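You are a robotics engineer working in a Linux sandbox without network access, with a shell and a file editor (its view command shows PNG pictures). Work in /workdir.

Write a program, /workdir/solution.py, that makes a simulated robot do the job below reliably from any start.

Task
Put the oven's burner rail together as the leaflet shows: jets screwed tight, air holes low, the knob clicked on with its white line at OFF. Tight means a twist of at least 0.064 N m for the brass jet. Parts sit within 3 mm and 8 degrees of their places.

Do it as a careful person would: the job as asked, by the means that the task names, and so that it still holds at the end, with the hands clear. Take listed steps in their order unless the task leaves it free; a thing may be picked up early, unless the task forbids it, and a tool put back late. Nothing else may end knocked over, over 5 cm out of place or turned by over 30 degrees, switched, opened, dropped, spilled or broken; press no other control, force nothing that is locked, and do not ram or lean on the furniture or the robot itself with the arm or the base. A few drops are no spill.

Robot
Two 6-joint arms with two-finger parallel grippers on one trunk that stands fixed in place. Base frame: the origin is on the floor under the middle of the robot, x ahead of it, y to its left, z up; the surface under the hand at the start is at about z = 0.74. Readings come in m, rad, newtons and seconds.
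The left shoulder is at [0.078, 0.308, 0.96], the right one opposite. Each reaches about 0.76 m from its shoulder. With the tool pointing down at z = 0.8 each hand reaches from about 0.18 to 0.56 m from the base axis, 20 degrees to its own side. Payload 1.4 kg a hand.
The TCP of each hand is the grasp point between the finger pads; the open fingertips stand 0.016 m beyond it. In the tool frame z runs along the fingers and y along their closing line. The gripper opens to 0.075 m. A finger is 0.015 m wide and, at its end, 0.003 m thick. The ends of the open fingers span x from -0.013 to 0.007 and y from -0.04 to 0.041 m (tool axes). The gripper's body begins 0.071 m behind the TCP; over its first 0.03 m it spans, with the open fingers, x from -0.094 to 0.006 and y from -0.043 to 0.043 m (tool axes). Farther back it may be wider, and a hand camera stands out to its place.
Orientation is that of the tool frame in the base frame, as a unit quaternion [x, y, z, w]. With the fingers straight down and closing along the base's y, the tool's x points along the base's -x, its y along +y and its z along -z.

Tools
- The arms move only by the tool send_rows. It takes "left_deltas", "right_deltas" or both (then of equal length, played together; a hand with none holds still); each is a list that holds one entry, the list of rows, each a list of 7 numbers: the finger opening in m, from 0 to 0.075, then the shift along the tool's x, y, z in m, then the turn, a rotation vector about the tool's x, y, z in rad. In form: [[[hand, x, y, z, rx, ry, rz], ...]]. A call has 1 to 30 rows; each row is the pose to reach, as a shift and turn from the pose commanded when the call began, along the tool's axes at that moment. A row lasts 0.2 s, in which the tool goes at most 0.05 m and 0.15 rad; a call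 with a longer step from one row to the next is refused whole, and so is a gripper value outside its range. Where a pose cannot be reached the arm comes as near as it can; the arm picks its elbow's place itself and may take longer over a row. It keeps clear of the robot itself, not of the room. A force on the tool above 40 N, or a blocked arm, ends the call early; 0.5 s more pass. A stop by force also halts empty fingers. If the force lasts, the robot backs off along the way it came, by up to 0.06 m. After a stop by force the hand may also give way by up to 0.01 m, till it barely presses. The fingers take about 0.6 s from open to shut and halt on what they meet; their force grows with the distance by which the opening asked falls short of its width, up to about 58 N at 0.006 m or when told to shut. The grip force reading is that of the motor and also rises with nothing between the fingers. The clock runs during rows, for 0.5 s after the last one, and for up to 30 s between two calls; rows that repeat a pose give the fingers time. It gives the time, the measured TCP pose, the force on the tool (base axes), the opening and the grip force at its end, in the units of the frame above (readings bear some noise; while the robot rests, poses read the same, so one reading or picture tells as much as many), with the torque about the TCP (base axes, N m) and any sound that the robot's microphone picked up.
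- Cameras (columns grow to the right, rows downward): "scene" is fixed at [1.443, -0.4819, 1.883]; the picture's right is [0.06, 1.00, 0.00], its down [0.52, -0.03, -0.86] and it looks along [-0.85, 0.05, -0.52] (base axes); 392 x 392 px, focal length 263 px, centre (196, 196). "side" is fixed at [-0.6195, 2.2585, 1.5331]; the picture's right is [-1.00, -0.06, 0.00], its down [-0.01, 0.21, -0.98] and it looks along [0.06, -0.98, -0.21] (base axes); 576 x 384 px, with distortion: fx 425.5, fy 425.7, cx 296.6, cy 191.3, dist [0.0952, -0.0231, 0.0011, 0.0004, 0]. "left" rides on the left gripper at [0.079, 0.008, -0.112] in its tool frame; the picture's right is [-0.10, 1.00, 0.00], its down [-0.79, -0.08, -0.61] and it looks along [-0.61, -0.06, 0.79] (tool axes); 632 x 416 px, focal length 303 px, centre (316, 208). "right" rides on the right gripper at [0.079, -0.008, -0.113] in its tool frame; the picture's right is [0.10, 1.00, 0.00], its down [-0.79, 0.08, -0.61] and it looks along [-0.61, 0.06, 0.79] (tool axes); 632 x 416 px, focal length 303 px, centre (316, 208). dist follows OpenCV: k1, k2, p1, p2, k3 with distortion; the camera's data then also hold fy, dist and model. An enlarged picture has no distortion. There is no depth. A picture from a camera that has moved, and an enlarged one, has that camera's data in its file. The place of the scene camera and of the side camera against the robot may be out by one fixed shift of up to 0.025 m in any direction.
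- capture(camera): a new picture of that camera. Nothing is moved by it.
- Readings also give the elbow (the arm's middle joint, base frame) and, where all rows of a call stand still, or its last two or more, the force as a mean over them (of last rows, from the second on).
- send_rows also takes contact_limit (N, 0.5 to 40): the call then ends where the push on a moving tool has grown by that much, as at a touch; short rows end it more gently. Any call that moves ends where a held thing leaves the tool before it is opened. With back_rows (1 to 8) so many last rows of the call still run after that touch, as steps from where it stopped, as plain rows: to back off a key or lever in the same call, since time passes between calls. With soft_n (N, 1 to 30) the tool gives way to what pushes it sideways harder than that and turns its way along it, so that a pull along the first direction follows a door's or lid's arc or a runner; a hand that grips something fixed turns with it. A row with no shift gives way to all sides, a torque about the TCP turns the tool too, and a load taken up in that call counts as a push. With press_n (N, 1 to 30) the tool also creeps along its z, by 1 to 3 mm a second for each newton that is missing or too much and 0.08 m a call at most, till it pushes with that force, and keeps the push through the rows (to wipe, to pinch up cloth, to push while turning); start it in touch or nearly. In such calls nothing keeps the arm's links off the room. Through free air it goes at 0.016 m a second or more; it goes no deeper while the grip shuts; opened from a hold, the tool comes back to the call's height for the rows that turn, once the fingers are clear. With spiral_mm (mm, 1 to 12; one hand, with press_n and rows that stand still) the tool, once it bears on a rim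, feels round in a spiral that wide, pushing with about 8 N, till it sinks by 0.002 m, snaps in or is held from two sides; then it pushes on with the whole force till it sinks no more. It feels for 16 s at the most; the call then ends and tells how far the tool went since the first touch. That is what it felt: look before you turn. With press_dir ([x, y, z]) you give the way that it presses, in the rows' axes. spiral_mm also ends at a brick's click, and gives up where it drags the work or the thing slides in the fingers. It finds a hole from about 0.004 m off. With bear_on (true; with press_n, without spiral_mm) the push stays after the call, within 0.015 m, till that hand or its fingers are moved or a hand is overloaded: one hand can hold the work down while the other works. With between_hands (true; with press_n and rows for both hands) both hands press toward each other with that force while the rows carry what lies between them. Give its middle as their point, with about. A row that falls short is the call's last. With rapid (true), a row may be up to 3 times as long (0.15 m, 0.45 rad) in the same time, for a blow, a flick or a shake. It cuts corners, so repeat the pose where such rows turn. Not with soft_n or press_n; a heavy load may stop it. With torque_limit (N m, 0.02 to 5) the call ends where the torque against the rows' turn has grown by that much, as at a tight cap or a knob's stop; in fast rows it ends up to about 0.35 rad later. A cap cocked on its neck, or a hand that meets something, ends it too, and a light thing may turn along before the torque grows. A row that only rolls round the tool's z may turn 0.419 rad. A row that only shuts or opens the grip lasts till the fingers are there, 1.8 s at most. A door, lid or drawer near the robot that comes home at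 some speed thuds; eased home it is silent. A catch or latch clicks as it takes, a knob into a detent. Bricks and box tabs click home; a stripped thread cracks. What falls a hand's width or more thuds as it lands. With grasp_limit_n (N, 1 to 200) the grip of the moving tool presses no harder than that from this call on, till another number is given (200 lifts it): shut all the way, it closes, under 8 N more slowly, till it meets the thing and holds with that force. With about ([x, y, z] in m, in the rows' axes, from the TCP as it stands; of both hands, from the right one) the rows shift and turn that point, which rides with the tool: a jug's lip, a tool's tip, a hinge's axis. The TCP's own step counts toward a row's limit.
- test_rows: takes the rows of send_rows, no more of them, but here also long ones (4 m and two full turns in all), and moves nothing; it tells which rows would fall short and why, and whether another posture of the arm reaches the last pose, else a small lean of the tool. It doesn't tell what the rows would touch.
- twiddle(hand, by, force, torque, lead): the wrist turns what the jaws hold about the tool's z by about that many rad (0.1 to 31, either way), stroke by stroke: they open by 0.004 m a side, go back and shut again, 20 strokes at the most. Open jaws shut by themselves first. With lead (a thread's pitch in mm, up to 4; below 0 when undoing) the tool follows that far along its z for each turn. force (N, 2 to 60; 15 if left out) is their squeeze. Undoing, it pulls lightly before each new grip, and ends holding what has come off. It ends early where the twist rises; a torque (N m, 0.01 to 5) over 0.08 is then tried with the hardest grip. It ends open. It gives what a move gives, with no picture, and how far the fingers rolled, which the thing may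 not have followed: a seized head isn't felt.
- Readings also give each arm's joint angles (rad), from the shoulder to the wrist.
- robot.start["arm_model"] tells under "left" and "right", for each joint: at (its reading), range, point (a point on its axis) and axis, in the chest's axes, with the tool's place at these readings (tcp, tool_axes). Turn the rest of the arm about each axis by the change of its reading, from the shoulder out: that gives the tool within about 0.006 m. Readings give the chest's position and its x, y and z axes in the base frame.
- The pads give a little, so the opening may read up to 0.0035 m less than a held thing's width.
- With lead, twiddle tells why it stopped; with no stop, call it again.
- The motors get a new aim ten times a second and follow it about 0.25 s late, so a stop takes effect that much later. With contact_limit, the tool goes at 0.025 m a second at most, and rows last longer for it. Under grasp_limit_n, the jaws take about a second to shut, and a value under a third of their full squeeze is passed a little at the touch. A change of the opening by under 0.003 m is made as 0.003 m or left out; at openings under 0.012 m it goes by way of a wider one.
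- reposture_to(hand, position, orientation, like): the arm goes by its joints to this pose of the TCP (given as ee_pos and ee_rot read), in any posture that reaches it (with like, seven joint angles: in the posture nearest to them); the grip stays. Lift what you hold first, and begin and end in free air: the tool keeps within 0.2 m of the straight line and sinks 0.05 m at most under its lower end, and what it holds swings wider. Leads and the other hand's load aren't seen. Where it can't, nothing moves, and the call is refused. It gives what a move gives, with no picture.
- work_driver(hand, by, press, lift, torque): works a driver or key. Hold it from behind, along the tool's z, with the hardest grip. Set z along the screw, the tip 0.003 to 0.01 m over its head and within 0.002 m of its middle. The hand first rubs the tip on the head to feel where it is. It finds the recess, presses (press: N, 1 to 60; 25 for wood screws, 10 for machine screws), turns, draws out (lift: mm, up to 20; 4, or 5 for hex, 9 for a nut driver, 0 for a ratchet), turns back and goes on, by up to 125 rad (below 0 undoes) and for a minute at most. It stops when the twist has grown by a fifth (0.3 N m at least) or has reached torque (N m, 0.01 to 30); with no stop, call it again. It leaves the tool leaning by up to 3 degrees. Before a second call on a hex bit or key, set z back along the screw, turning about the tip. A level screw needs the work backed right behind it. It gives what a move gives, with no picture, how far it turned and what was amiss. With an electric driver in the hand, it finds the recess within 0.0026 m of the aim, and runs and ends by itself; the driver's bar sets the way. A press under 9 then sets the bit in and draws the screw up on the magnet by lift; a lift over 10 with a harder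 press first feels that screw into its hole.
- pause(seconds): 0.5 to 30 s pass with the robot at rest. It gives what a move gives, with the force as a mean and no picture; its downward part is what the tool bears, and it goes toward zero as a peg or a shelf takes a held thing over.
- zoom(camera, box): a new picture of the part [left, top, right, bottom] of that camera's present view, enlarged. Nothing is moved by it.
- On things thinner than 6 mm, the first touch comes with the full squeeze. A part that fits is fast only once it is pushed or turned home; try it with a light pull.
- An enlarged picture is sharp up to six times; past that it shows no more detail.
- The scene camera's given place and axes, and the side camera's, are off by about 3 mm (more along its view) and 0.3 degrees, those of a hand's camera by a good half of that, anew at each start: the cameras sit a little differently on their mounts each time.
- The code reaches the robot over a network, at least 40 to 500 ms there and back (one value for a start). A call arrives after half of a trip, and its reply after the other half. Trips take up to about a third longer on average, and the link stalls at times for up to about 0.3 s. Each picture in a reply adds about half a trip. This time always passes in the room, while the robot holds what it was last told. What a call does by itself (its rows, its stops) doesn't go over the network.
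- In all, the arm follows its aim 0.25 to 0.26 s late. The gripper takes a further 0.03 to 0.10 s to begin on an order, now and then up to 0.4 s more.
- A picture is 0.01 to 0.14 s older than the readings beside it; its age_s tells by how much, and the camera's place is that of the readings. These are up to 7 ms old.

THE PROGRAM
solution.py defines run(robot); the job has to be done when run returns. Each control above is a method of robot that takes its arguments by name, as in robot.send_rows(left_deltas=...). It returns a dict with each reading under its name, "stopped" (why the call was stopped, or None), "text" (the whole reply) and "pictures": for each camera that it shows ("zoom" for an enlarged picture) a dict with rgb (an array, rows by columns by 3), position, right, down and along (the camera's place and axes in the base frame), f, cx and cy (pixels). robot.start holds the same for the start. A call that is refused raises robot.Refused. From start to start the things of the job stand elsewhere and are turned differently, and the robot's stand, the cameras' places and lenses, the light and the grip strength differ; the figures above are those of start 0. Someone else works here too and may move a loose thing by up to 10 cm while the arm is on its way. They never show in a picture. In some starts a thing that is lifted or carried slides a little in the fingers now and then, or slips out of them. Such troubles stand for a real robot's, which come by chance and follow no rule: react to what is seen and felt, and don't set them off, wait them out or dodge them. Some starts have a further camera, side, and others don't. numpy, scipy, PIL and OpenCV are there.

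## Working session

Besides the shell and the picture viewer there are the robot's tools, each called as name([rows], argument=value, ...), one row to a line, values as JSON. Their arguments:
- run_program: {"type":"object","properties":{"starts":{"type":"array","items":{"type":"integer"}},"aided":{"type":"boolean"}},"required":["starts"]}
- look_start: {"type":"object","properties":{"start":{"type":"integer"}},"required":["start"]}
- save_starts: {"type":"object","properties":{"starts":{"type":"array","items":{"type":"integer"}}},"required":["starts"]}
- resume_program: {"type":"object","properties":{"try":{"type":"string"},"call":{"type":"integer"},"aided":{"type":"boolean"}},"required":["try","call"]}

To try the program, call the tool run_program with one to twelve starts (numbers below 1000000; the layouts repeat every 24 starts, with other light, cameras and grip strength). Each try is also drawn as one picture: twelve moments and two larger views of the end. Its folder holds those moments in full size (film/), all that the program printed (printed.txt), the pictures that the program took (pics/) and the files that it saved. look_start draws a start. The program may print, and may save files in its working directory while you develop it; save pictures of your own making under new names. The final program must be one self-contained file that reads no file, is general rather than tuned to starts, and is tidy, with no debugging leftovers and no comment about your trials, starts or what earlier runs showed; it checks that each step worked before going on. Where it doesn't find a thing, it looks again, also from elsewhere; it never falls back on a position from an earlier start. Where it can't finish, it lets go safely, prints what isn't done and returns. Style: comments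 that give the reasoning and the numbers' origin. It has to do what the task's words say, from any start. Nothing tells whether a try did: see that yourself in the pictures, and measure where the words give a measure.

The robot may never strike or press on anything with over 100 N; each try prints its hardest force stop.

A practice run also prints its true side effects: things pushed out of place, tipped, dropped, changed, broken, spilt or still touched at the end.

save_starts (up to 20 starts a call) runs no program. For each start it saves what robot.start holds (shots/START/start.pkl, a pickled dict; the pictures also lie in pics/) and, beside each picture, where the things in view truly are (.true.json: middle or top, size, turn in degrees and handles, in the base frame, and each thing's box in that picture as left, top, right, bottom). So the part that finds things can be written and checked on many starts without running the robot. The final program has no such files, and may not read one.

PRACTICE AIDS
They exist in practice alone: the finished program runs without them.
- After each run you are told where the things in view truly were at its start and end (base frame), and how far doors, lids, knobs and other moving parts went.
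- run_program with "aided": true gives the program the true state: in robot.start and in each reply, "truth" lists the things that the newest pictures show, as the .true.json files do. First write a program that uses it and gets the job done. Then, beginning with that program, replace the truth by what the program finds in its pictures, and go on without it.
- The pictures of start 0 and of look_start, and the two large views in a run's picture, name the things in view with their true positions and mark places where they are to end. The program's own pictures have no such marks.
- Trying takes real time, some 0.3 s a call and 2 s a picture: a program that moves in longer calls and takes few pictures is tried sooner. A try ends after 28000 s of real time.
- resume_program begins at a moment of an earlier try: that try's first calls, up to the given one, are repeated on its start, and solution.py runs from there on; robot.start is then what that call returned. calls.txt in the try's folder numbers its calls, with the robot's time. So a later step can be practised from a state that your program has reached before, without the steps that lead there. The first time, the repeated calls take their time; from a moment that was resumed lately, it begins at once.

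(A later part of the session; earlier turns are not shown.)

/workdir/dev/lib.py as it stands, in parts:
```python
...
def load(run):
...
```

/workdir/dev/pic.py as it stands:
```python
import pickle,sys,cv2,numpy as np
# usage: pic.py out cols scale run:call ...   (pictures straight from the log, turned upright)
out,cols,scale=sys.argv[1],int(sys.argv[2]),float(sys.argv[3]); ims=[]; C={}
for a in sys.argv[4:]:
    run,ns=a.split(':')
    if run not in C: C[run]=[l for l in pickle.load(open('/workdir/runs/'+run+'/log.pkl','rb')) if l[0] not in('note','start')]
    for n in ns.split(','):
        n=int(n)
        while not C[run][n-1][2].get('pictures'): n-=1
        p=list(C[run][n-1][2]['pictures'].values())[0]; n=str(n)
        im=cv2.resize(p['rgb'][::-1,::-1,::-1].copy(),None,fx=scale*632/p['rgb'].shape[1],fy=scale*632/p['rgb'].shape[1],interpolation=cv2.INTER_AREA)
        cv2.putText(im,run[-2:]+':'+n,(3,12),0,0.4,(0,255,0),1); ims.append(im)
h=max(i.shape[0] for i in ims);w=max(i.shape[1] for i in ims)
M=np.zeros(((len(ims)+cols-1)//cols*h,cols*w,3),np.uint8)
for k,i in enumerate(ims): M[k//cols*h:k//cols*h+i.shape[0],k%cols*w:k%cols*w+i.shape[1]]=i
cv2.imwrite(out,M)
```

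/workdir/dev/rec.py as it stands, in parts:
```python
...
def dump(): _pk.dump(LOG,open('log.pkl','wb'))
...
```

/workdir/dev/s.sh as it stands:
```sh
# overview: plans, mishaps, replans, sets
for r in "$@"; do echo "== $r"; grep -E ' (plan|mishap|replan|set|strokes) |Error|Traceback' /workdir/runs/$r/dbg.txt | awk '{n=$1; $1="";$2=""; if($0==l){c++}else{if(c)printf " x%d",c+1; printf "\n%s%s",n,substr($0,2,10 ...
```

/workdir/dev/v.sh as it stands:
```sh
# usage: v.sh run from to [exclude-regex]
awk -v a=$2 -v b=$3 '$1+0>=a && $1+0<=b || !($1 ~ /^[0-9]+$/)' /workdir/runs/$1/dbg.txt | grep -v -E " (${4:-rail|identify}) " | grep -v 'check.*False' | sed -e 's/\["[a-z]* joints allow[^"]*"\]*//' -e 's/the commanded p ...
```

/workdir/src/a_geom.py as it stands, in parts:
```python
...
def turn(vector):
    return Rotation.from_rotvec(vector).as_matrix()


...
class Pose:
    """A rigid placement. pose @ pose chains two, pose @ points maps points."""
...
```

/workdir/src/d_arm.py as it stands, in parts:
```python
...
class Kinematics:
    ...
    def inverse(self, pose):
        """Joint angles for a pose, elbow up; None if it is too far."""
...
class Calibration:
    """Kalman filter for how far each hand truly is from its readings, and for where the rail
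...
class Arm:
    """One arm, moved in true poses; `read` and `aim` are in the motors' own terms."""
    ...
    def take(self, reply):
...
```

```bash
cd /workdir; W=170 sh dev/v.sh 032_start57 325 360 'vote'; T=30 sh dev/s.sh 032_start57
```

```text
325 898s check brje 0.70 n114 [308.6,48.6,750.5] el-0 (True,) true[321.0,49.0,749.0] y29 t90
325 898s plan right brje [305.2,54.5,761.0] az120 t-32 w18
329 940s rail 0.87 n168
331 947s settle [-0.3,0.2,-5.2] w0.45 op36
332 947s check brje 0.74 n89 [314.3,50.4,750.0] el-0 (True,) true[321.0,49.0,749.0] y29 t90
334 953s settle [5.3,9.7,10.6] w-1.93 op36
336 959s settle [3.4,7.2,6.1] w-2.18 op36
338 964s settle [3.8,5.6,3.8] w-0.75 op36
340 970s settle [1.6,2.8,0.4] w-1.11 op36
341 972s grip 0.0 41.2
343 974s mishap the fingers didn't close on the brass jet as planned
344 976s plan left brje [314.9,49.4,761.0] az-60 t-0 w18
348 1006s rail 0.85 n201
350 1014s settle [1.1,1.2,0.8] w-0.38 op36
351 1014s check brje 0.73 n119 [323.1,48.9,750.4] el0 (True,) true[330.0,52.0,749.0] y28 t90
353 1020s settle [0.2,0.3,-1.4] w0.50 op36
354 1022s grip 17.0 36.1
355 1023s set [320.3,41.0,758.6] az60 t-0 el0
358 1041s settle [-1.1,0.4,-1.0] w0.60 op17
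359 1041s hold 0.76 change [0.3,1.6,0.3] [-0.0,-0.0,-0.3] at [-9.7,1.4,10.0]
360 1046s at [1.6,-0.4,3.4] [-0.7,-0.6,-0.0] F[-4.1,4.1,0.9] T[-0.06,-0.02,-0.04] op17.0  
== 032_start57

48 plan L brje [291,209,761] az-114 t35 w18
61 set [392,306,761] az135 t-38 el90
71 plan L brje [397,304,763] az-0 t20 w18
104 strokes L [451,198,803] az69 t-0 .. [450,195,803] az-85 t-0
159 plan L brje [303,115,760] az-55 t10 w18
170 set [340,39,762] az-45 t10 el0
179 plan R brje [344,49,762] az-45 t40 w18
192 set [286,53,762] az-45 t-32 el90
201 plan L brje [289,58,764] az-0 t-0 w18
244 strokes L [484,119,803] az89 t-0 .. [484,117,803] az-65 t-0
301 plan R brje [291,-19,760] az59 t-10 w18
316 set [301,37,758] az-60 t-10 el0
325 plan R brje [305,54,761] az120 t-32 w18
343 mishap the fingers didn't close on the brass jet as planned
344 plan L brje [314,49,761] az-60 t-0 w18
355 set [320,41,758] az60 t-0 el0
364 plan L brje [327,31,761] az59 t35 w18
374 set [283,7,761] az60 t-38 el90
383 plan L brje [286,2,762] az-45 t-10 w18
421 strokes L [517,40,802] az48 t20 .. [519,45,802] az-106 t20
484 plan L lomitu [410,377,807] az15 t20 w25
516 plan L shmitu [309,274,791] az90 t20 w25
549 plan L lomitu [531,334,790] az15 t20 w25
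579 plan L labuhe [288,-142,771] az-150 t20 w56
617 plan R smbuhe [337,-245,767] az90 t35 w42
665 plan R labuhe [419,-228,765] az-0 t35 w56
697 plan R gakn [359,-94,767] az95 t28 w12
```

```bash
cd /workdir; T=40 sh dev/s.sh 032_start76 | head -22; cat dev/rep.py; python3 dev/rep.py runs/032_start76 151 166 | cut -c1-200; python3 dev/rep.py runs/032_start76 332 343 | cut -c1-200; ls runs/032_start76/film
```

```text
== 032_start76

39 plan L brje [446,300,759] az84 t45 w18
50 set [360,290,762] az-90 t-32 el90
60 plan L brje [361,294,764] az-90 t-10 w18
90 strokes L [585,303,802] az78 t20 .. [585,309,802] az-76 t20
147 plan R brje [360,229,759] az113 t45 w18
166 mishap the fingers didn't close on the brass jet as planned
167 plan R brje [356,233,763] az112 t45 w18
177 set [350,218,761] az-180 t-38 el90
187 plan L brje [364,228,767] az-15 t20 w18
219 strokes L [581,219,802] az68 t20 .. [581,224,802] az-79 t20
280 plan L brje [450,203,760] az2 t20 w18
290 set [398,219,762] az45 t20 el0
299 plan L brje [405,224,760] az45 t-32 w18
311 set [394,212,764] az45 t45 el90
320 plan L brje [396,217,762] az-15 t20 w18
364 mishap the last jet didn't go on x2
406 set [357,259,761] az-15 t10 el90
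415 plan L brje [359,254,762] az60 t28 w18
453 strokes L [574,133,802] az53 t28 .. [577,141,802] az-87 t28
514 plan L lomitu [379,445,808] az30 t28 w25
import pickle,sys,numpy as np
L=[l for l in pickle.load(open(sys.argv[1]+'/log.pkl','rb')) if l[0] not in('note','start')]
a,b=int(sys.argv[2]),int(sys.argv[3])
for i in range(a,min(b,len(L))+1):
    k,kw,r=L[i-1]
    if k in('zoom','capture'): print(i,k); continue
    s=kw.get('hand') or ('left' if 'left_deltas' in kw else 'right')
    o={x:v for x,v in kw.items() if 'deltas' not in x}
    if s+'_deltas' in kw: o['n']=len(kw[s+'_deltas'][0]); o['g']=round(kw[s+'_deltas'][0][-1][0],4)
    print(i,k,s,o,'t',r.get('time'),np.round(np.array(r[s+'_ee_pos'])*1e3,1).tolist(),'F',r[s+'_contact_force'],'T',r[s+'_torque'],'op',r[s+'_opening'],r[s+'_gripper_force'],r['stopped'],[l for l in r['text'].split('\n') if l and not l.startswith(('left_','right_','chest','time'))])
151 pause right {'seconds': 0.6} t 390.7 [361.6, 240.2, 830.9] F [-6.7, -8.3, 0.6] T [-0.01, -0.06, -0.05] op 0.036 0.0 None []
152 capture
153 send_rows right {'n': 20, 'g': 0.036} t 396.0 [354.8, 244.9, 789.9] F [-2.8, -2.6, -1.7] T [0.07, -0.03, 0.04] op 0.036 0.0 None ["right joints allow a turn about the tool's z of: [0.175, -1.222]"
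154 pause right {'seconds': 0.6} t 397.2 [356.4, 246.8, 793.3] F [1.4, 0.4, -2.0] T [0.03, -0.02, 0.04] op 0.036 0.0 None []
155 zoom
156 send_rows right {'n': 19, 'g': 0.036} t 402.0 [354.9, 243.2, 771.8] F [1.4, -0.5, -1.1] T [0.01, -0.01, 0.01] op 0.036 0.1 None ["right joints allow a turn about the tool's z of: [0.349, -1.222]"]
157 pause right {'seconds': 0.6} t 403.2 [354.8, 243.2, 771.9] F [-3.2, -3.6, -1.4] T [0.03, 0.02, 0.01] op 0.036 0.1 None []
158 send_rows right {'n': 18, 'g': 0.036} t 407.5 [354.3, 244.1, 771.7] F [1.8, 3.0, -1.3] T [-0.04, 0.04, -0.03] op 0.036 0.1 None ["right joints allow a turn about the tool's z of: [0.175, -1.222]"]
159 pause right {'seconds': 0.6} t 408.7 [354.3, 244.1, 771.7] F [3.0, 2.6, -0.1] T [-0.05, 0.02, -0.04] op 0.036 0.1 None []
160 send_rows right {'n': 18, 'g': 0.036} t 413.0 [355.4, 245.2, 773.6] F [6.2, 7.0, -0.5] T [-0.04, 0.03, -0.01] op 0.036 0.1 None ["right joints allow a turn about the tool's z of: [0.349, -1.222]"]
161 pause right {'seconds': 0.6} t 414.2 [355.3, 245.2, 773.6] F [-0.9, -1.9, -0.6] T [0.0, -0.02, 0.0] op 0.036 0.2 None []
162 send_rows right {'n': 18, 'g': 0.036} t 418.6 [357.8, 249.6, 790.0] F [3.2, 2.9, 0.6] T [0.0, 0.02, 0.0] op 0.036 0.0 None ["right joints allow a turn about the tool's z of: [0.349, -1.222]"]
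163 pause right {'seconds': 0.6} t 419.8 [357.1, 249.2, 789.0] F [4.1, 4.9, 0.1] T [-0.04, -0.01, 0.01] op 0.036 0.1 None []
164 send_rows right {'grasp_limit_n': 40, 'n': 1, 'g': 0.0} t 421.5 [356.0, 248.8, 788.2] F [-4.9, -5.5, 0.0] T [0.07, 0.02, 0.0] op 0.0 37.7 None ["right joints allow a turn about the tool's z of: [0
165 send_rows right {'n': 1, 'g': 0.036} t 422.6 [355.8, 248.9, 788.3] F [-6.0, -5.0, 0.5] T [0.13, -0.05, 0.09] op 0.036 0.0 None ["right joints allow a turn about the tool's z of: [0.349, -1.222]"]
166 send_rows right {'n': 4, 'g': 0.036} t 424.0 [355.4, 246.5, 820.8] F [-0.1, -1.2, -2.3] T [0.04, -0.07, 0.02] op 0.036 0.1 None ["right joints allow a turn about the tool's z of: [0.175, -1.222]"]
332 send_rows left {'n': 18, 'g': 0.0} t 883.4 [575.8, 144.2, 831.1] F [-6.3, 1.5, -2.2] T [-0.07, -0.11, -0.03] op 0.0169 38.3 None ["left joints allow a turn about the tool's z of: [2.094, -2.094]"]
333 pause right {'seconds': 0.6} t 884.7 [285.0, -418.6, 973.0] F [-0.7, -0.3, -0.6] T [0.04, 0.02, 0.01] op 0.0355 0.0 None []
334 capture
335 zoom
336 send_rows left {'n': 19, 'g': 0.0} t 891.3 [574.9, 143.6, 819.2] F [8.4, -2.0, -0.1] T [0.03, 0.06, -0.01] op 0.0169 37.8 None ["left joints allow a turn about the tool's z of: [2.094, -2.094]"]
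337 pause right {'seconds': 0.6} t 892.5 [285.0, -418.6, 973.0] F [1.1, -0.2, 0.0] T [0.03, 0.0, 0.0] op 0.0355 0.2 None []
338 capture
339 zoom
340 send_rows left {'n': 18, 'g': 0.0} t 899.3 [576.1, 143.5, 818.5] F [3.0, -0.7, -0.6] T [-0.01, 0.0, 0.0] op 0.0169 37.6 None ["left joints allow a turn about the tool's z of: [2.094, -2.094]"]
341 pause right {'seconds': 0.6} t 900.5 [285.0, -418.6, 973.0] F [-0.3, 0.3, -0.2] T [0.0, 0.03, -0.04] op 0.0355 0.1 None []
342 send_rows left {'n': 28, 'g': 0.0} t 906.8 [575.9, 143.8, 808.3] F [-8.4, 2.9, -1.6] T [-0.03, -0.04, -0.06] op 0.0167 37.7 None ["left joints allow a turn about the tool's z of: [2.094, -2.094]"]
343 pause right {'seconds': 0.6} t 908.0 [285.0, -418.6, 973.0] F [-0.4, 0.0, -0.1] T [0.01, 0.04, 0.01] op 0.0355 0.1 None []
00_0s.png
01_51s.png
02_116s.png
03_191s.png
04_312s.png
05_447s.png
06_701s.png
07_922s.png
08_1141s.png
09_1414s.png
10_1657s.png
11_1953s.png
```

View /workdir/runs/032_start76/film.png

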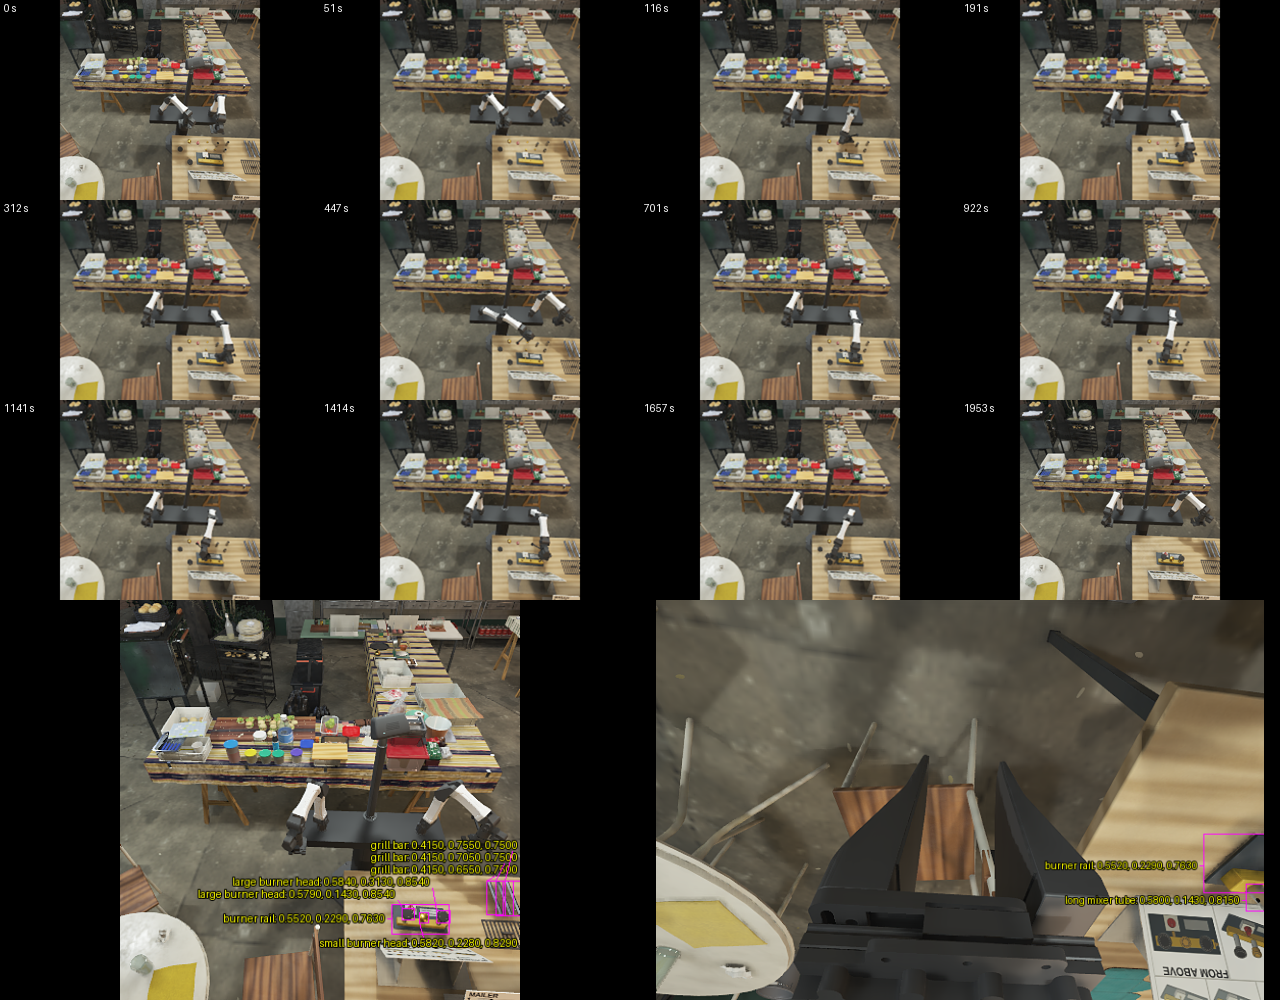

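```bash
cd /workdir; cat > dev/t20.py <<'EOF'
# joint-level: aim (from rows) vs reading at the end of calls
exec(open('/workdir/dev/off.py').read())
def series(run):
    L=[l for l in pickle.load(open('/workdir/runs/%s/log.pkl'%run,'rb')) if l[0]!='note']
    class R: start=L[0][2]
    A={s:Arm(R,s,Calibration()) for s in('left','right')}
    for i,(k,kw,r) in enumerate(L):
        if k=='send_rows':
            s='left' if 'left_deltas' in kw else 'right'; a=A[s]; rows=np.array(kw[s+'_deltas'][0])
            aims=[a.aim@Pose(x[1:4],turn(x[4:])) for x in rows]; q0=a.q; a.take(r); a.aim=aims[-1]
            if r['stopped']: a.aim=a.read
            qq=a.kin.inverse(a.read)
            if L[min(i+1,len(L)-1)][0]=='pause': a.take(L[i+1][2]); qq=a.kin.inverse(a.read)
            yield i,s,a,aims,q0,qq,r
        elif k=='reposture_to':
            a=A[kw['hand']]; a.aim=Pose(kw['position'],Rotation.from_quat(kw['orientation']).as_matrix()); a.take(r)
if __name__=='__main__':
    lo,hi=int(sys.argv[2]),int(sys.argv[3])
    for i,s,a,aims,q0,q,r in series(sys.argv[1]):
        if lo<=i<=hi:
            qa=a.kin.inverse(aims[-1]); print(i,s[0],len(aims),'q',np.round(q,2).tolist(),'q-aim',np.round((q-qa)*1e3).astype(int).tolist(),'far %.2f'%np.linalg.norm((a.read.p-a.kin.base)[:2]),a.force.tolist())
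EOF
export OMP_NUM_THREADS=1; python3 dev/t20.py 032_start76 150 183;  python3 dev/t20.py 032_start76 330 362; python3 dev/t20.py 032_start57 328 341
```

```text
150 r 2 q [0.93, 1.29, 0.51, 0.82, 0.89, -0.84] q-aim [-3, -24, 32, -19, 6, 6] far 0.62 [-6.7, -8.3, 0.6]
153 r 20 q [0.95, 1.33, 0.56, 0.71, 0.89, -0.82] q-aim [-3, 14, 3, 2, 0, -5] far 0.62 [1.4, 0.4, -2.0]
156 r 19 q [0.94, 1.31, 0.69, 0.59, 0.89, -0.82] q-aim [-3, -4, 42, -22, -1, 1] far 0.62 [-3.2, -3.6, -1.4]
158 r 18 q [0.95, 1.33, 0.66, 0.62, 0.89, -0.82] q-aim [-1, 9, 13, -2, 2, 1] far 0.62 [3.0, 2.6, -0.1]
160 r 18 q [0.95, 1.32, 0.68, 0.6, 0.89, -0.82] q-aim [-1, -1, 35, -24, 1, -1] far 0.62 [-0.9, -1.9, -0.6]
162 r 18 q [0.95, 1.3, 0.66, 0.61, 0.89, -0.82] q-aim [0, -22, 24, -15, 1, 1] far 0.62 [4.1, 4.9, 0.1]
164 r 1 q [0.95, 1.3, 0.67, 0.61, 0.88, -0.82] q-aim [0, -24, 33, -19, -5, 0] far 0.62 [-4.9, -5.5, 0.0]
165 r 1 q [0.95, 1.3, 0.67, 0.61, 0.88, -0.82] q-aim [0, -24, 33, -20, -6, 3] far 0.62 [-6.0, -5.0, 0.5]
166 r 4 q [0.95, 1.25, 0.63, 0.7, 0.88, -0.82] q-aim [-2, 11, 58, -33, 1, -4] far 0.62 [-0.1, -1.2, -2.3]
167 r 4 q [0.94, 1.24, 0.5, 0.84, 0.88, -0.82] q-aim [-1, -30, 34, -19, -2, -1] far 0.62 [-8.1, -9.1, -0.1]
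168 r 7 q [0.94, 1.26, 0.52, 0.8, 0.88, -0.82] q-aim [-3, -7, 16, -8, -6, -2] far 0.62 [-4.3, -4.6, -0.9]
171 r 21 q [0.94, 1.32, 0.56, 0.71, 0.89, -0.82] q-aim [-3, -10, 24, -13, -1, -3] far 0.63 [1.7, 2.6, -0.3]
174 r 20 q [0.94, 1.33, 0.66, 0.61, 0.89, -0.82] q-aim [-1, -11, 36, -17, 1, -4] far 0.62 [-5.9, -6.7, -0.6]
176 r 1 q [0.94, 1.33, 0.64, 0.62, 0.89, -0.81] q-aim [-2, -10, 15, -5, -1, -2] far 0.62 [0.3, 1.3, 0.1]
177 r 3 q [0.94, 1.31, 0.59, 0.7, 0.89, -0.82] q-aim [-2, 28, 31, -13, 2, -6] far 0.62 [-1.3, -0.7, -2.3]
178 r 30 q [1.28, 1.34, 0.67, 0.86, 2.15, -1.89] q-aim [-1, -29, 16, 7, -17, 13] far 0.60 [0.4, 0.0, 1.4]
179 r 1 q [1.28, 1.34, 0.67, 0.85, 2.16, -1.89] q-aim [0, -29, 21, -6, -15, 12] far 0.60 [0.1, 0.3, 1.4]
180 r 18 q [1.28, 1.38, 0.64, 0.85, 2.16, -1.9] q-aim [-2, 19, 5, -1, -7, 2] far 0.60 [1.6, 9.7, -2.5]
183 r 16 q [1.29, 1.41, 0.6, 0.82, 2.17, -1.89] q-aim [-2, -19, 15, -8, -1, -6] far 0.61 [-2.9, -10.5, 2.3]
330 l 3 q [0.21, 0.4, 2.16, 0.22, 1.53, -0.01] q-aim [0, 20, 9, -15, 0, 0] far 0.35 [0.0, 0.1, -3.0]
331 l 17 q [0.28, 1.04, 0.82, 0.93, 1.53, -0.0] q-aim [-1, -9, 6, -3, -9, -4] far 0.54 [-11.7, 3.2, -1.6]
332 l 18 q [0.28, 1.05, 0.83, 0.92, 1.54, -0.0] q-aim [1, 5, 10, -5, 0, -2] far 0.54 [-7.5, 1.9, -2.4]
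336 l 19 q [0.29, 1.07, 0.84, 0.9, 1.54, 0.0] q-aim [0, 5, 4, -2, 0, -1] far 0.54 [-7.7, 1.9, -1.9]
340 l 18 q [0.28, 1.07, 0.84, 0.9, 1.54, 0.0] q-aim [1, 5, 0, 2, 0, -4] far 0.54 [2.9, -1.4, -1.0]
342 l 28 q [0.28, 1.08, 0.86, 0.87, 1.54, -0.0] q-aim [0, 5, -3, 6, -3, -7] far 0.54 [-6.9, 2.7, -1.2]
346 l 2 q [0.28, 1.08, 0.83, 0.9, 1.54, -0.0] q-aim [-1, 30, 8, -8, -2, -4] far 0.54 [6.0, -2.2, -1.6]
347 l 18 q [0.29, 1.1, 0.79, 0.93, 1.54, 0.01] q-aim [3, 1, 6, -2, 3, 2] far 0.54 [-6.0, 2.0, -1.0]
349 l 18 q [0.29, 1.11, 0.79, 0.94, 1.54, 0.0] q-aim [3, 7, 2, 1, 2, 1] far 0.54 [2.8, -1.3, -1.1]
351 l 28 q [0.29, 1.1, 0.8, 0.9, 1.53, 0.0] q-aim [2, -11, -8, 1, -3, -1] far 0.54 [-2.5, 0.5, 0.4]
355 l 2 q [0.29, 1.09, 0.79, 0.92, 1.53, -0.0] q-aim [2, 23, 27, -16, 0, -1] far 0.54 [-2.8, 1.0, -2.9]
356 l 18 q [0.29, 1.1, 0.81, 0.93, 1.54, 0.0] q-aim [0, 0, 23, -9, 0, -3] far 0.54 [0.6, -0.2, -1.2]
358 l 18 q [0.29, 1.1, 0.79, 0.94, 1.54, 0.0] q-aim [1, 1, 6, -2, -1, -3] far 0.54 [2.6, -0.6, -0.7]
360 l 28 q [0.29, 1.11, 0.8, 0.92, 1.54, 0.0] q-aim [1, 6, -9, 10, 3, -3] far 0.54 [-8.4, 2.3, -0.9]
330 r 21 q [1.2, 1.37, 0.56, 1.52, 2.02, -0.86] q-aim [-1, 19, 9, -6, 5, 1] far 0.45 [-1.3, -2.4, -1.5]
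333 r 19 q [1.2, 1.44, 0.44, 1.53, 2.02, -0.86] q-aim [-5, 33, -94, 35, 4, -5] far 0.46 [-1.6, -4.4, 1.5]
335 r 19 q [1.2, 1.46, 0.43, 1.54, 2.02, -0.86] q-aim [-4, 54, -108, 51, 3, -4] far 0.46 [-2.3, -7.0, 0.1]
337 r 18 q [1.2, 1.43, 0.49, 1.5, 2.02, -0.86] q-aim [-6, 34, -56, 18, 3, -3] far 0.46 [1.4, 1.9, -0.9]
339 r 18 q [1.2, 1.45, 0.48, 1.51, 2.02, -0.86] q-aim [-4, 49, -64, 31, 4, -8] far 0.45 [-1.4, -3.0, -0.7]
341 r 1 q [1.2, 1.45, 0.45, 1.52, 2.03, -0.86] q-aim [-4, 50, -97, 41, 12, -6] far 0.46 [1.9, 5.6, 0.8]
```

```bash
cd /workdir; cat > dev/t21.py <<'EOF'
import re
src=open('/workdir/dev/t20.py').read().split("if __name__")[0]; exec(src)
rows=[]
for run in sys.argv[1:]:
    S={}
    for l in open('/workdir/runs/%s/dbg.txt'%run):
        m=re.match(r'(\d+) \d+s settle \[(.*?)\]',l)
        if m: S[int(m[1])-1]=np.array(eval(m[2]))
    for i,s,a,aims,q0,q,r in series(run):
        if i in S: rows.append([int(run.split('start')[1]),i,np.linalg.norm((a.read.p-a.kin.base)[:2]),q[2],*S[i],*(q-a.kin.inverse(aims[-1]))])
R=np.array(rows); pickle.dump(R,open('/tmp/settles.pkl','wb'))
for lo,hi in((0.3,.55),(.55,.65),(.65,.75),(.75,.85),(.85,1),(1,1.3),(1.3,1.8),(1.8,3)):
    x=R[(R[:,3]>=lo)&(R[:,3]<hi)]
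    if len(x): print('elbow %.2f-%.2f n%3d far %.2f  xy med %.1f p90 %.1f | z mean %.1f med|z| %.1f p90 %.1f max %.1f | sd q'%(lo,hi,len(x),x[:,2].mean(),*np.percentile(np.hypot(x[:,4],x[:,5]),[50,90]),x[:,6].mean(),*np.percentile(abs(x[:,6]),[50,90,100])),np.round(x[:,7:].std(0)*1e3),'mean',np.round(x[:,7:].mean(0)*1e3))
EOF
export OMP_NUM_THREADS=1; python3 dev/t21.py 032_start55 032_start57 032_start59 032_start62 032_start65 032_start76
```

```text
elbow 0.30-0.55 n  4 far 0.46  xy med 7.4 p90 10.1 | z mean 5.2 med|z| 4.9 p90 9.2 max 10.6 | sd q [ 1.  9. 21. 12.  1.  2.] mean [ -5.  43. -80.  34.   3.  -5.]
elbow 0.55-0.65 n 19 far 0.54  xy med 1.6 p90 3.1 | z mean -1.0 med|z| 3.2 p90 6.8 max 7.7 | sd q [ 1.  9. 14.  8.  3.  2.] mean [-0.  6.  8. -2. -0. -1.]
elbow 0.65-0.75 n 32 far 0.59  xy med 1.6 p90 3.9 | z mean -1.3 med|z| 3.7 p90 6.0 max 12.6 | sd q [ 2. 10. 18. 11.  3.  2.] mean [-1.  5. 13. -4. -1. -0.]
elbow 0.75-0.85 n 41 far 0.58  xy med 1.3 p90 2.6 | z mean 0.1 med|z| 2.6 p90 5.4 max 7.3 | sd q [ 2.  9. 16. 15.  6.  4.] mean [ 0.  8. 14.  4. -2. -2.]
elbow 0.85-1.00 n112 far 0.57  xy med 1.4 p90 3.4 | z mean -0.5 med|z| 2.3 p90 5.4 max 8.7 | sd q [ 2.  8. 12. 18.  6.  5.] mean [-0. 10. 11.  9.  0. -2.]
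elbow 1.00-1.30 n 98 far 0.52  xy med 1.4 p90 2.7 | z mean -0.0 med|z| 1.6 p90 3.5 max 9.3 | sd q [ 2.  6. 10.  8.  4.  2.] mean [-0.  7.  9.  2. -1. -1.]
elbow 1.30-1.80 n134 far 0.44  xy med 1.3 p90 2.5 | z mean 0.0 med|z| 1.1 p90 2.8 max 7.6 | sd q [2. 5. 7. 7. 3. 2.] mean [-0.  6.  7.  1.  0. -1.]
elbow 1.80-3.00 n162 far 0.34  xy med 1.2 p90 2.7 | z mean 0.1 med|z| 0.5 p90 1.5 max 3.5 | sd q [2. 3. 4. 4. 3. 3.] mean [ 0.  3.  6. -2.  1. -1.]
```

```bash
cd /workdir; W=150 sh dev/v.sh 032_start65 490 640 'settle|rail|base'; W=150 sh dev/v.sh 032_start65 775 815 'settle|vote';  W=150 sh dev/v.sh 032_start55 700 760 'settle|vote'
```

```text
490 1277s hold 0.80 change [-0.2,-0.0,0.1] [0.0,-0.4,-0.0] at [23.4,1.8,40.0]
490 1277s seated middle mixer tube [-0.4,-0.3,2.1]
495 1284s standing middle mixer tube 0.72 [0.0,-0.2,0.3] [-0.4,-0.8,-0.0] true[639.0,174.0,803.0] y-121 t0
495 1284s plan left lomitu [669.7,429.1,805.2] az15 t45 w25
498 1291s check lomitu 0.77 n161 [678.1,425.4,778.7] el89 (True,) true[683.0,426.0,777.0] y93 t0
498 1291s vote lomitu 0
501 1296s check lomitu 0.76 n161 [678.0,426.7,777.9] el90 (True,) true[683.0,426.0,777.0] y93 t0
501 1296s vote lomitu 0
504 1301s check lomitu 0.81 n161 [677.8,426.2,777.2] el90 (True,) true[683.0,426.0,777.0] y93 t0
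504 1301s vote lomitu 0
504 1301s plan left lomitu [671.0,424.3,803.4] az15 t45 w25
510 1313s check lomitu 0.79 n136 [676.6,426.2,777.3] el90 (True,) true[683.0,426.0,777.0] y93 t0
510 1313s vote lomitu 0
515 1327s grip 23.9 36.0
521 1339s hold 0.72 change [1.1,2.6,0.6] [-0.2,1.5,0.2] at [40.6,2.3,51.2]
525 1346s hold 0.74 change [-0.0,-0.1,-0.0] [-0.0,0.1,0.0] at [40.6,2.2,51.2]
525 1346s mishap the last mixer tube may be the wrong way round
526 1350s set [432.7,264.7,805.2] az-45 t45 el90
530 1360s hold 0.74 change [-0.1,-0.1,0.2] [0.1,-0.4,-0.1] at [40.5,2.1,51.4]
531 1365s at [-0.4,1.0,1.1] [0.2,-0.4,-0.1] F[-3.5,-0.6,-0.7] T[0.01,-0.06,-0.01] op23.9  
535 1369s check lomitu 0.86 n129 [439.9,260.7,778.7] el90 (True,) true[444.0,261.0,777.0] y31 t0
535 1369s vote lomitu 0
535 1369s plan left lomitu [435.0,265.6,787.9] az-45 t45 w25
538 1376s check lomitu 0.75 n160 [439.1,261.4,779.2] el90 (True,) true[444.0,261.0,777.0] y31 t0
538 1376s vote lomitu 1
538 1376s plan left lomitu [434.2,266.3,788.3] az-45 t45 w25
544 1389s check lomitu 0.77 n141 [440.1,260.5,778.3] el90 (True,) true[444.0,261.0,777.0] y31 t0
544 1389s vote lomitu 1
551 1409s grip 23.9 36.1
557 1421s hold 0.50 change [8.6,1.6,5.7] [-0.2,-1.4,0.2] at [34.8,1.6,43.2]
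561 1429s hold 0.52 change [-0.8,0.1,-2.3] [0.0,2.5,-0.0] at [33.9,1.6,41.0]
570 1460s at [8.4,17.0,19.2] [2.5,-1.9,2.1] F[-12.2,9.2,-0.1] T[0.24,-0.05,-0.06] op23.6  
573 1462s hold 0.35 change [-7.1,-2.1,-1.7] [0.1,-2.4,-0.1] at [26.8,-0.4,39.3]
573 1462s mishap the long mixer tube doesn't show in the fingers
579 1475s hold 0.39 change [-1.0,1.7,0.8] [-0.1,-0.3,0.1] at [32.9,3.4,41.8]
579 1475s mishap the long mixer tube doesn't show in the fingers
585 1486s hold 0.48 change [5.5,-1.5,1.9] [0.5,2.0,-0.5] at [39.4,0.2,42.8]
589 1494s hold 0.42 change [0.8,-0.4,2.4] [0.4,-1.7,-0.5] at [40.2,-0.2,45.3]
598 1526s at [-4.6,0.4,-1.7] [-0.2,1.1,-0.3] F[-7.8,1.8,-1.6] T[-0.04,-0.12,-0.01] op23.6  
601 1527s hold 0.46 change [-14.1,2.6,-16.6] [-0.8,10.1,1.0] at [26.1,2.4,28.6]
601 1527s seated last mixer tube [-3.2,3.4,20.1]
605 1543s at [2.7,-5.8,13.8] [-1.2,-2.4,-1.0] F[-7.9,1.1,0.3] T[-0.1,-0.1,-0.03] op23.6  
608 1544s hold 0.35 change [8.5,-5.4,10.9] [0.3,-10.6,-0.3] at [34.6,-2.9,39.5]
608 1544s mishap the long mixer tube doesn't show in the fingers
609 1547s set [375.3,228.3,779.1] az-75 t52 el90
613 1559s hold 0.45 change [6.9,-6.1,11.7] [0.4,-11.1,-0.5] at [33.1,-3.7,40.3]
614 1564s at [-1.6,0.8,-3.1] [0.1,0.2,-0.2] F[-2.4,-0.6,-3.1] T[0.02,-0.06,-0.02] op23.6  
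618 1568s check lomitu 0.26 n133 [368.8,218.2,775.6] el89 (True,) true[379.0,252.0,753.0] y15 t90
622 1574s identify lomitu 0.33 n126 [310.0,141.5,751.2] el-0  true[379.0,252.0,753.0] y15 t90
626 1581s identify shmitu 0.15 n115 [360.8,525.1,764.4] el90  true[639.0,174.0,803.0] y-121 t0
627 1581s identify lomitu 0.39 n133 [373.2,251.3,753.1] el1  true[379.0,252.0,753.0] y15 t90
628 1581s identify lomitu 0.46 n78 [502.5,117.6,753.9] el-0  true[379.0,252.0,753.0] y15 t90
629 1581s identify lomitu 0.46 n79 [609.3,113.0,791.1] el-0  true[651.0,259.0,815.0] y64 t0
633 1591s identify lomitu 0.41 n134 [364.0,194.5,751.4] el-1  true[379.0,252.0,753.0] y15 t90
634 1591s identify lomitu 0.44 n46 [509.6,125.1,751.6] el-0  true[379.0,252.0,753.0] y15 t90
635 1591s identify lomitu 0.31 n77 [339.5,117.8,776.9] el89  true[379.0,252.0,753.0] y15 t90
636 1591s identify lomitu 0.49 n49 [705.2,141.9,750.4] el-0  true[651.0,259.0,815.0] y64 t0
640 1603s identify lomitu 0.14 n143 [290.7,220.0,751.3] el-0  true[379.0,252.0,753.0] y15 t90
779 1964s rail 0.72 n141
779 1964s base 0.64 [-0.6,0.2,-0.3] [-0.1,-0.1,-0.0]
779 1964s standing middle burner head 0.77 [0.0,-0.3,-0.1] [-0.2,-0.4,-0.0] true[638.0,175.0,829.0] y-153 t0
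779 1964s plan left labuhe [595.7,-70.2,765.5] az-30 t45 w56
782 1971s rail 0.00 n0
785 1978s check labuhe 0.70 n202 [595.0,-75.1,755.6] el89 (True,) true[598.0,-75.0,753.0] y38 t0
788 1986s grip 55.1 33.9
794 1996s hold 0.67 change [0.8,0.8,-0.1] [0.2,0.3,-0.2] at [15.4,1.4,23.1]
794 1996s rail 0.00 n0
794 1996s mishap the rail doesn't show
800 2007s hold 0.66 change [-0.0,-0.0,-0.1] [0.1,-0.2,-0.1] at [15.4,1.4,23.0]
800 2007s rail 0.63 n71
800 2007s base 0.33 [0.1,0.0,0.3] [0.5,0.5,0.0]
804 2015s hold 0.59 change [-0.0,0.0,0.0] [-0.0,-0.1,0.0] at [15.4,1.4,23.0]
804 2015s rail 0.67 n69
804 2015s base 0.72 [-0.4,1.3,0.2] [-0.2,0.1,-0.0]
811 2040s at [3.0,-1.3,6.6] [-0.7,-0.6,-0.3] F[-8.0,4.6,-3.7] T[-0.11,-0.07,-0.01] op55.1  
814 2041s hold 0.64 change [-0.2,0.0,-0.4] [-0.1,-1.7,0.1] at [15.2,1.4,22.6]
814 2041s rail 0.78 n73
814 2041s base 0.65 [-0.3,0.5,0.0] [1.2,0.3,-0.0]
814 2041s seated last burner head [2.8,-0.3,7.9]
702 1950s rail 0.00 n0
705 1958s check labuhe 0.77 n197 [597.7,-15.5,754.4] el89 (True,) true[594.0,-18.0,753.0] y87 t0
710 1973s grip 54.4 34.7
716 1984s hold 0.68 change [0.7,0.3,0.1] [0.1,0.1,-0.1] at [14.0,0.3,23.3]
716 1984s rail 0.00 n0
716 1984s mishap the rail doesn't show
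722 1996s hold 0.69 change [0.1,0.0,-0.1] [0.0,-0.1,-0.0] at [14.1,0.3,23.2]
722 1996s rail 0.00 n0
722 1996s mishap the rail doesn't show
728 2010s hold 0.65 change [0.1,-0.0,-0.2] [0.0,-0.1,-0.0] at [14.1,0.2,23.0]
728 2010s rail 0.84 n21
728 2010s base 0.78 [-0.2,0.3,0.7] [-0.4,-0.2,-0.0]
732 2018s hold 0.66 change [-0.0,0.0,0.1] [-0.0,-0.1,0.0] at [14.1,0.2,23.1]
732 2018s rail 0.80 n45
732 2018s base 0.65 [-0.5,-0.3,0.7] [-0.1,-0.2,0.0]
735 2034s at [0.9,-0.8,1.8] [-0.1,-0.2,-0.3] F[-7.8,3.1,-4.0] T[-0.01,-0.05,-0.02] op54.4  
738 2035s hold 0.71 change [-0.1,0.0,0.2] [-0.0,-0.6,0.0] at [14.0,0.3,23.3]
738 2035s rail 0.83 n54
738 2035s base 0.61 [-0.3,-0.0,-0.2] [0.2,-0.0,-0.0]
738 2035s seated last burner head [0.7,-0.4,3.6]
743 2042s rail 0.00 n0
747 2048s rail 0.86 n55
747 2048s base 0.74 [-0.1,0.2,0.1] [-0.0,-0.2,0.0]
747 2048s standing last burner head 0.84 [1.8,-0.5,-0.7] [-0.4,-0.4,0.0] true[655.0,181.0,854.0] y161 t0
747 2048s plan left gakn [383.6,104.4,766.3] az-9 t35 w12
750 2057s rail 0.66 n119
753 2065s check gakn 0.82 n180 [387.9,100.4,754.6] el89 (True,) true[385.0,99.0,753.0] y-92 t0
758 2080s grip 11.2 37.2
```

```bash
cd /workdir; python3 dev/pic.py /tmp/a.png 3 0.65 032_start65:520,524,572,578,607,793 032_start55:714,715,721
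```

```text
(no output)
```

View /tmp/a.png

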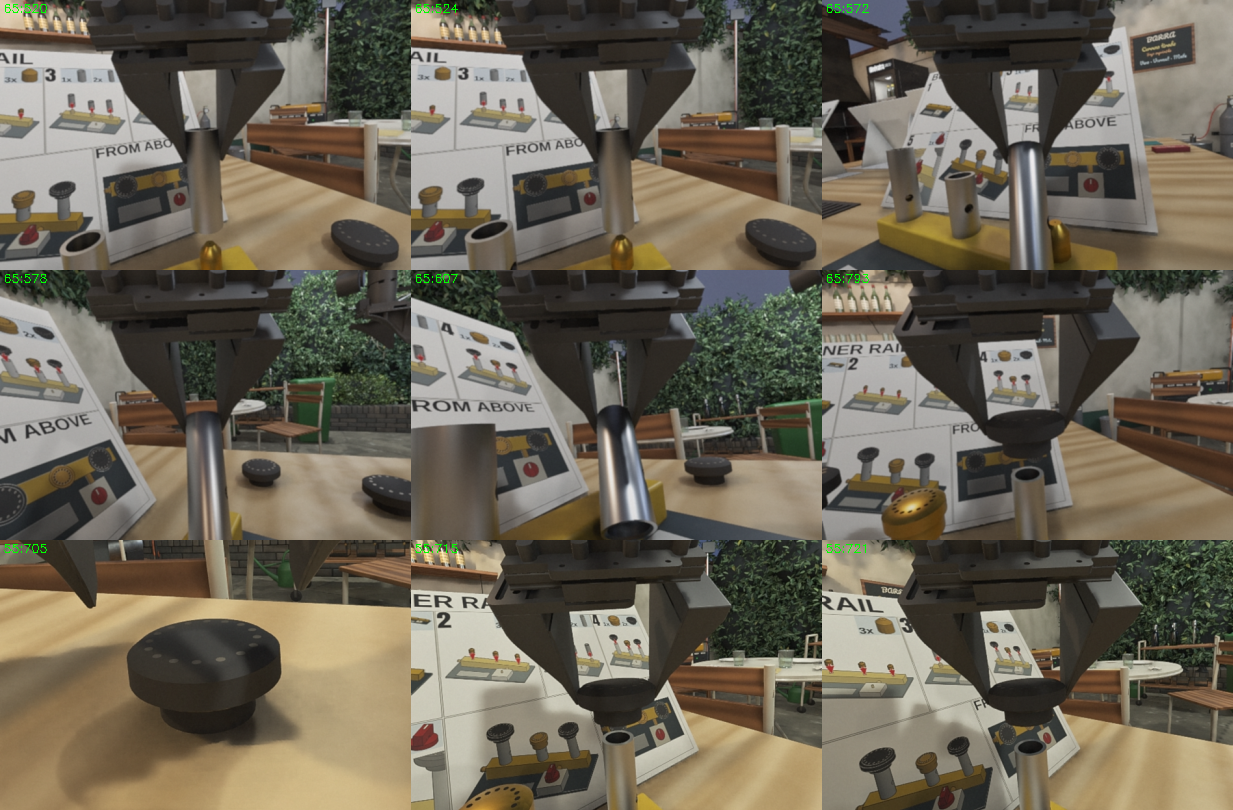

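```bash
cd /workdir; W=150 sh dev/v.sh 032_start65 538 573 'vote'; python3 dev/pic.py /tmp/a.png 3 0.65 032_start65:544,556,557,560,561,573,600,601,613;  W=130 sh dev/v.sh 032_start65 641 720 'settle|rail|base|vote' | head -50
```

```text
538 1376s check lomitu 0.75 n160 [439.1,261.4,779.2] el90 (True,) true[444.0,261.0,777.0] y31 t0
538 1376s plan left lomitu [434.2,266.3,788.3] az-45 t45 w25
541 1382s rail 0.63 n138
543 1389s settle [-1.4,-0.5,-0.9] w0.37 op42
544 1389s check lomitu 0.77 n141 [440.1,260.5,778.3] el90 (True,) true[444.0,261.0,777.0] y31 t0
546 1396s settle [2.3,0.6,2.4] w0.10 op42
548 1402s settle [3.6,0.4,1.2] w-0.03 op42
550 1407s settle [-0.7,0.7,-1.6] w0.28 op42
551 1409s grip 23.9 36.1
555 1421s settle [-9.0,8.5,-8.7] w3.33 op24
557 1421s hold 0.50 change [8.6,1.6,5.7] [-0.2,-1.4,0.2] at [34.8,1.6,43.2]
557 1421s rail 0.75 n280
557 1421s base 0.52 [-0.0,0.3,-0.1] [0.1,-0.0,-0.0]
559 1429s settle [-10.8,9.6,-5.4] w3.64 op24
561 1429s hold 0.52 change [-0.8,0.1,-2.3] [0.0,2.5,-0.0] at [33.9,1.6,41.0]
561 1429s rail 0.74 n294
561 1429s base 0.46 [-0.1,0.3,0.0] [0.1,-0.0,-0.0]
563 1436s settle [-11.5,8.6,-1.3] w4.18 op24
565 1442s settle [-11.4,8.5,-1.4] w4.26 op24
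567 1448s settle [-10.8,8.7,-1.8] w3.96 op24
569 1454s settle [-9.6,8.8,-1.5] w3.69 op24
570 1460s at [8.4,17.0,19.2] [2.5,-1.9,2.1] F[-12.2,9.2,-0.1] T[0.24,-0.05,-0.06] op23.6  
573 1462s hold 0.35 change [-7.1,-2.1,-1.7] [0.1,-2.4,-0.1] at [26.8,-0.4,39.3]
573 1462s mishap the long mixer tube doesn't show in the fingers
641 1603s identify lomitu 0.82 n112 [645.5,256.8,815.1] el90  true[651.0,259.0,815.0] y64 t0
646 1616s identify lomitu 0.52 n135 [375.4,255.0,754.5] el0  true[379.0,252.0,753.0] y15 t90
646 1616s plan left lomitu [369.2,278.6,763.2] az-75 t45 w25
649 1654s check lomitu 0.69 n154 [374.8,254.0,754.6] el1 (True,) true[379.0,252.0,753.0] y15 t90
649 1654s plan left lomitu [376.7,247.0,763.3] az-75 t-32 w25
655 1693s check lomitu 0.58 n114 [374.2,252.8,753.8] el-0 (True,) true[379.0,252.0,753.0] y15 t90
658 1701s grip 23.9 35.5
659 1702s set [378.9,246.2,787.2] az-75 t52 el90
664 1717s hold 0.87 change [-0.9,2.3,1.0] [-0.0,-0.9,0.0] at [34.0,1.8,30.7]
665 1722s at [1.1,0.5,1.7] [0.2,-0.6,-0.2] F[-4.1,-1.1,0.5] T[0.0,-0.05,-0.03] op23.9  
669 1726s check lomitu 0.84 n123 [380.7,244.9,779.3] el90 (True,) true[384.0,244.0,777.0] y-3 t0
669 1726s plan left lomitu [378.9,251.6,788.4] az-75 t45 w25
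675 1738s check lomitu 0.82 n138 [380.2,245.0,778.5] el90 (True,) true[384.0,244.0,777.0] y-3 t0
678 1746s grip 23.9 35.8
684 1759s hold 0.61 change [0.3,2.4,3.9] [-0.2,-3.5,0.2] at [27.5,1.9,42.6]
688 1766s hold 0.65 change [1.1,0.1,-1.6] [-0.1,2.6,0.1] at [28.6,1.9,41.0]
693 1785s at [-2.0,-0.7,-0.6] [-0.2,0.6,-0.4] F[-2.8,0.8,-1.4] T[-0.05,0.06,-0.08] op23.9  
696 1786s hold 0.71 change [1.0,-0.2,0.5] [0.2,0.5,-0.2] at [29.6,1.7,41.4]
696 1786s seated last mixer tube [-2.7,-0.5,-0.1]
701 1793s standing last mixer tube 0.75 [-1.4,0.4,1.2] [-0.1,-0.4,0.0] true[627.0,90.0,815.0] y82 t0
701 1793s plan left labuhe [445.2,-43.8,765.7] az-0 t35 w56
707 1807s check labuhe 0.73 n190 [450.6,-46.5,756.3] el90 (True,) true[453.0,-46.0,753.0] y-54 t0
714 1826s grip 54.7 33.9
720 1838s hold 0.65 change [0.7,1.6,0.0] [-0.0,-0.2,0.0] at [12.4,1.5,24.7]
```

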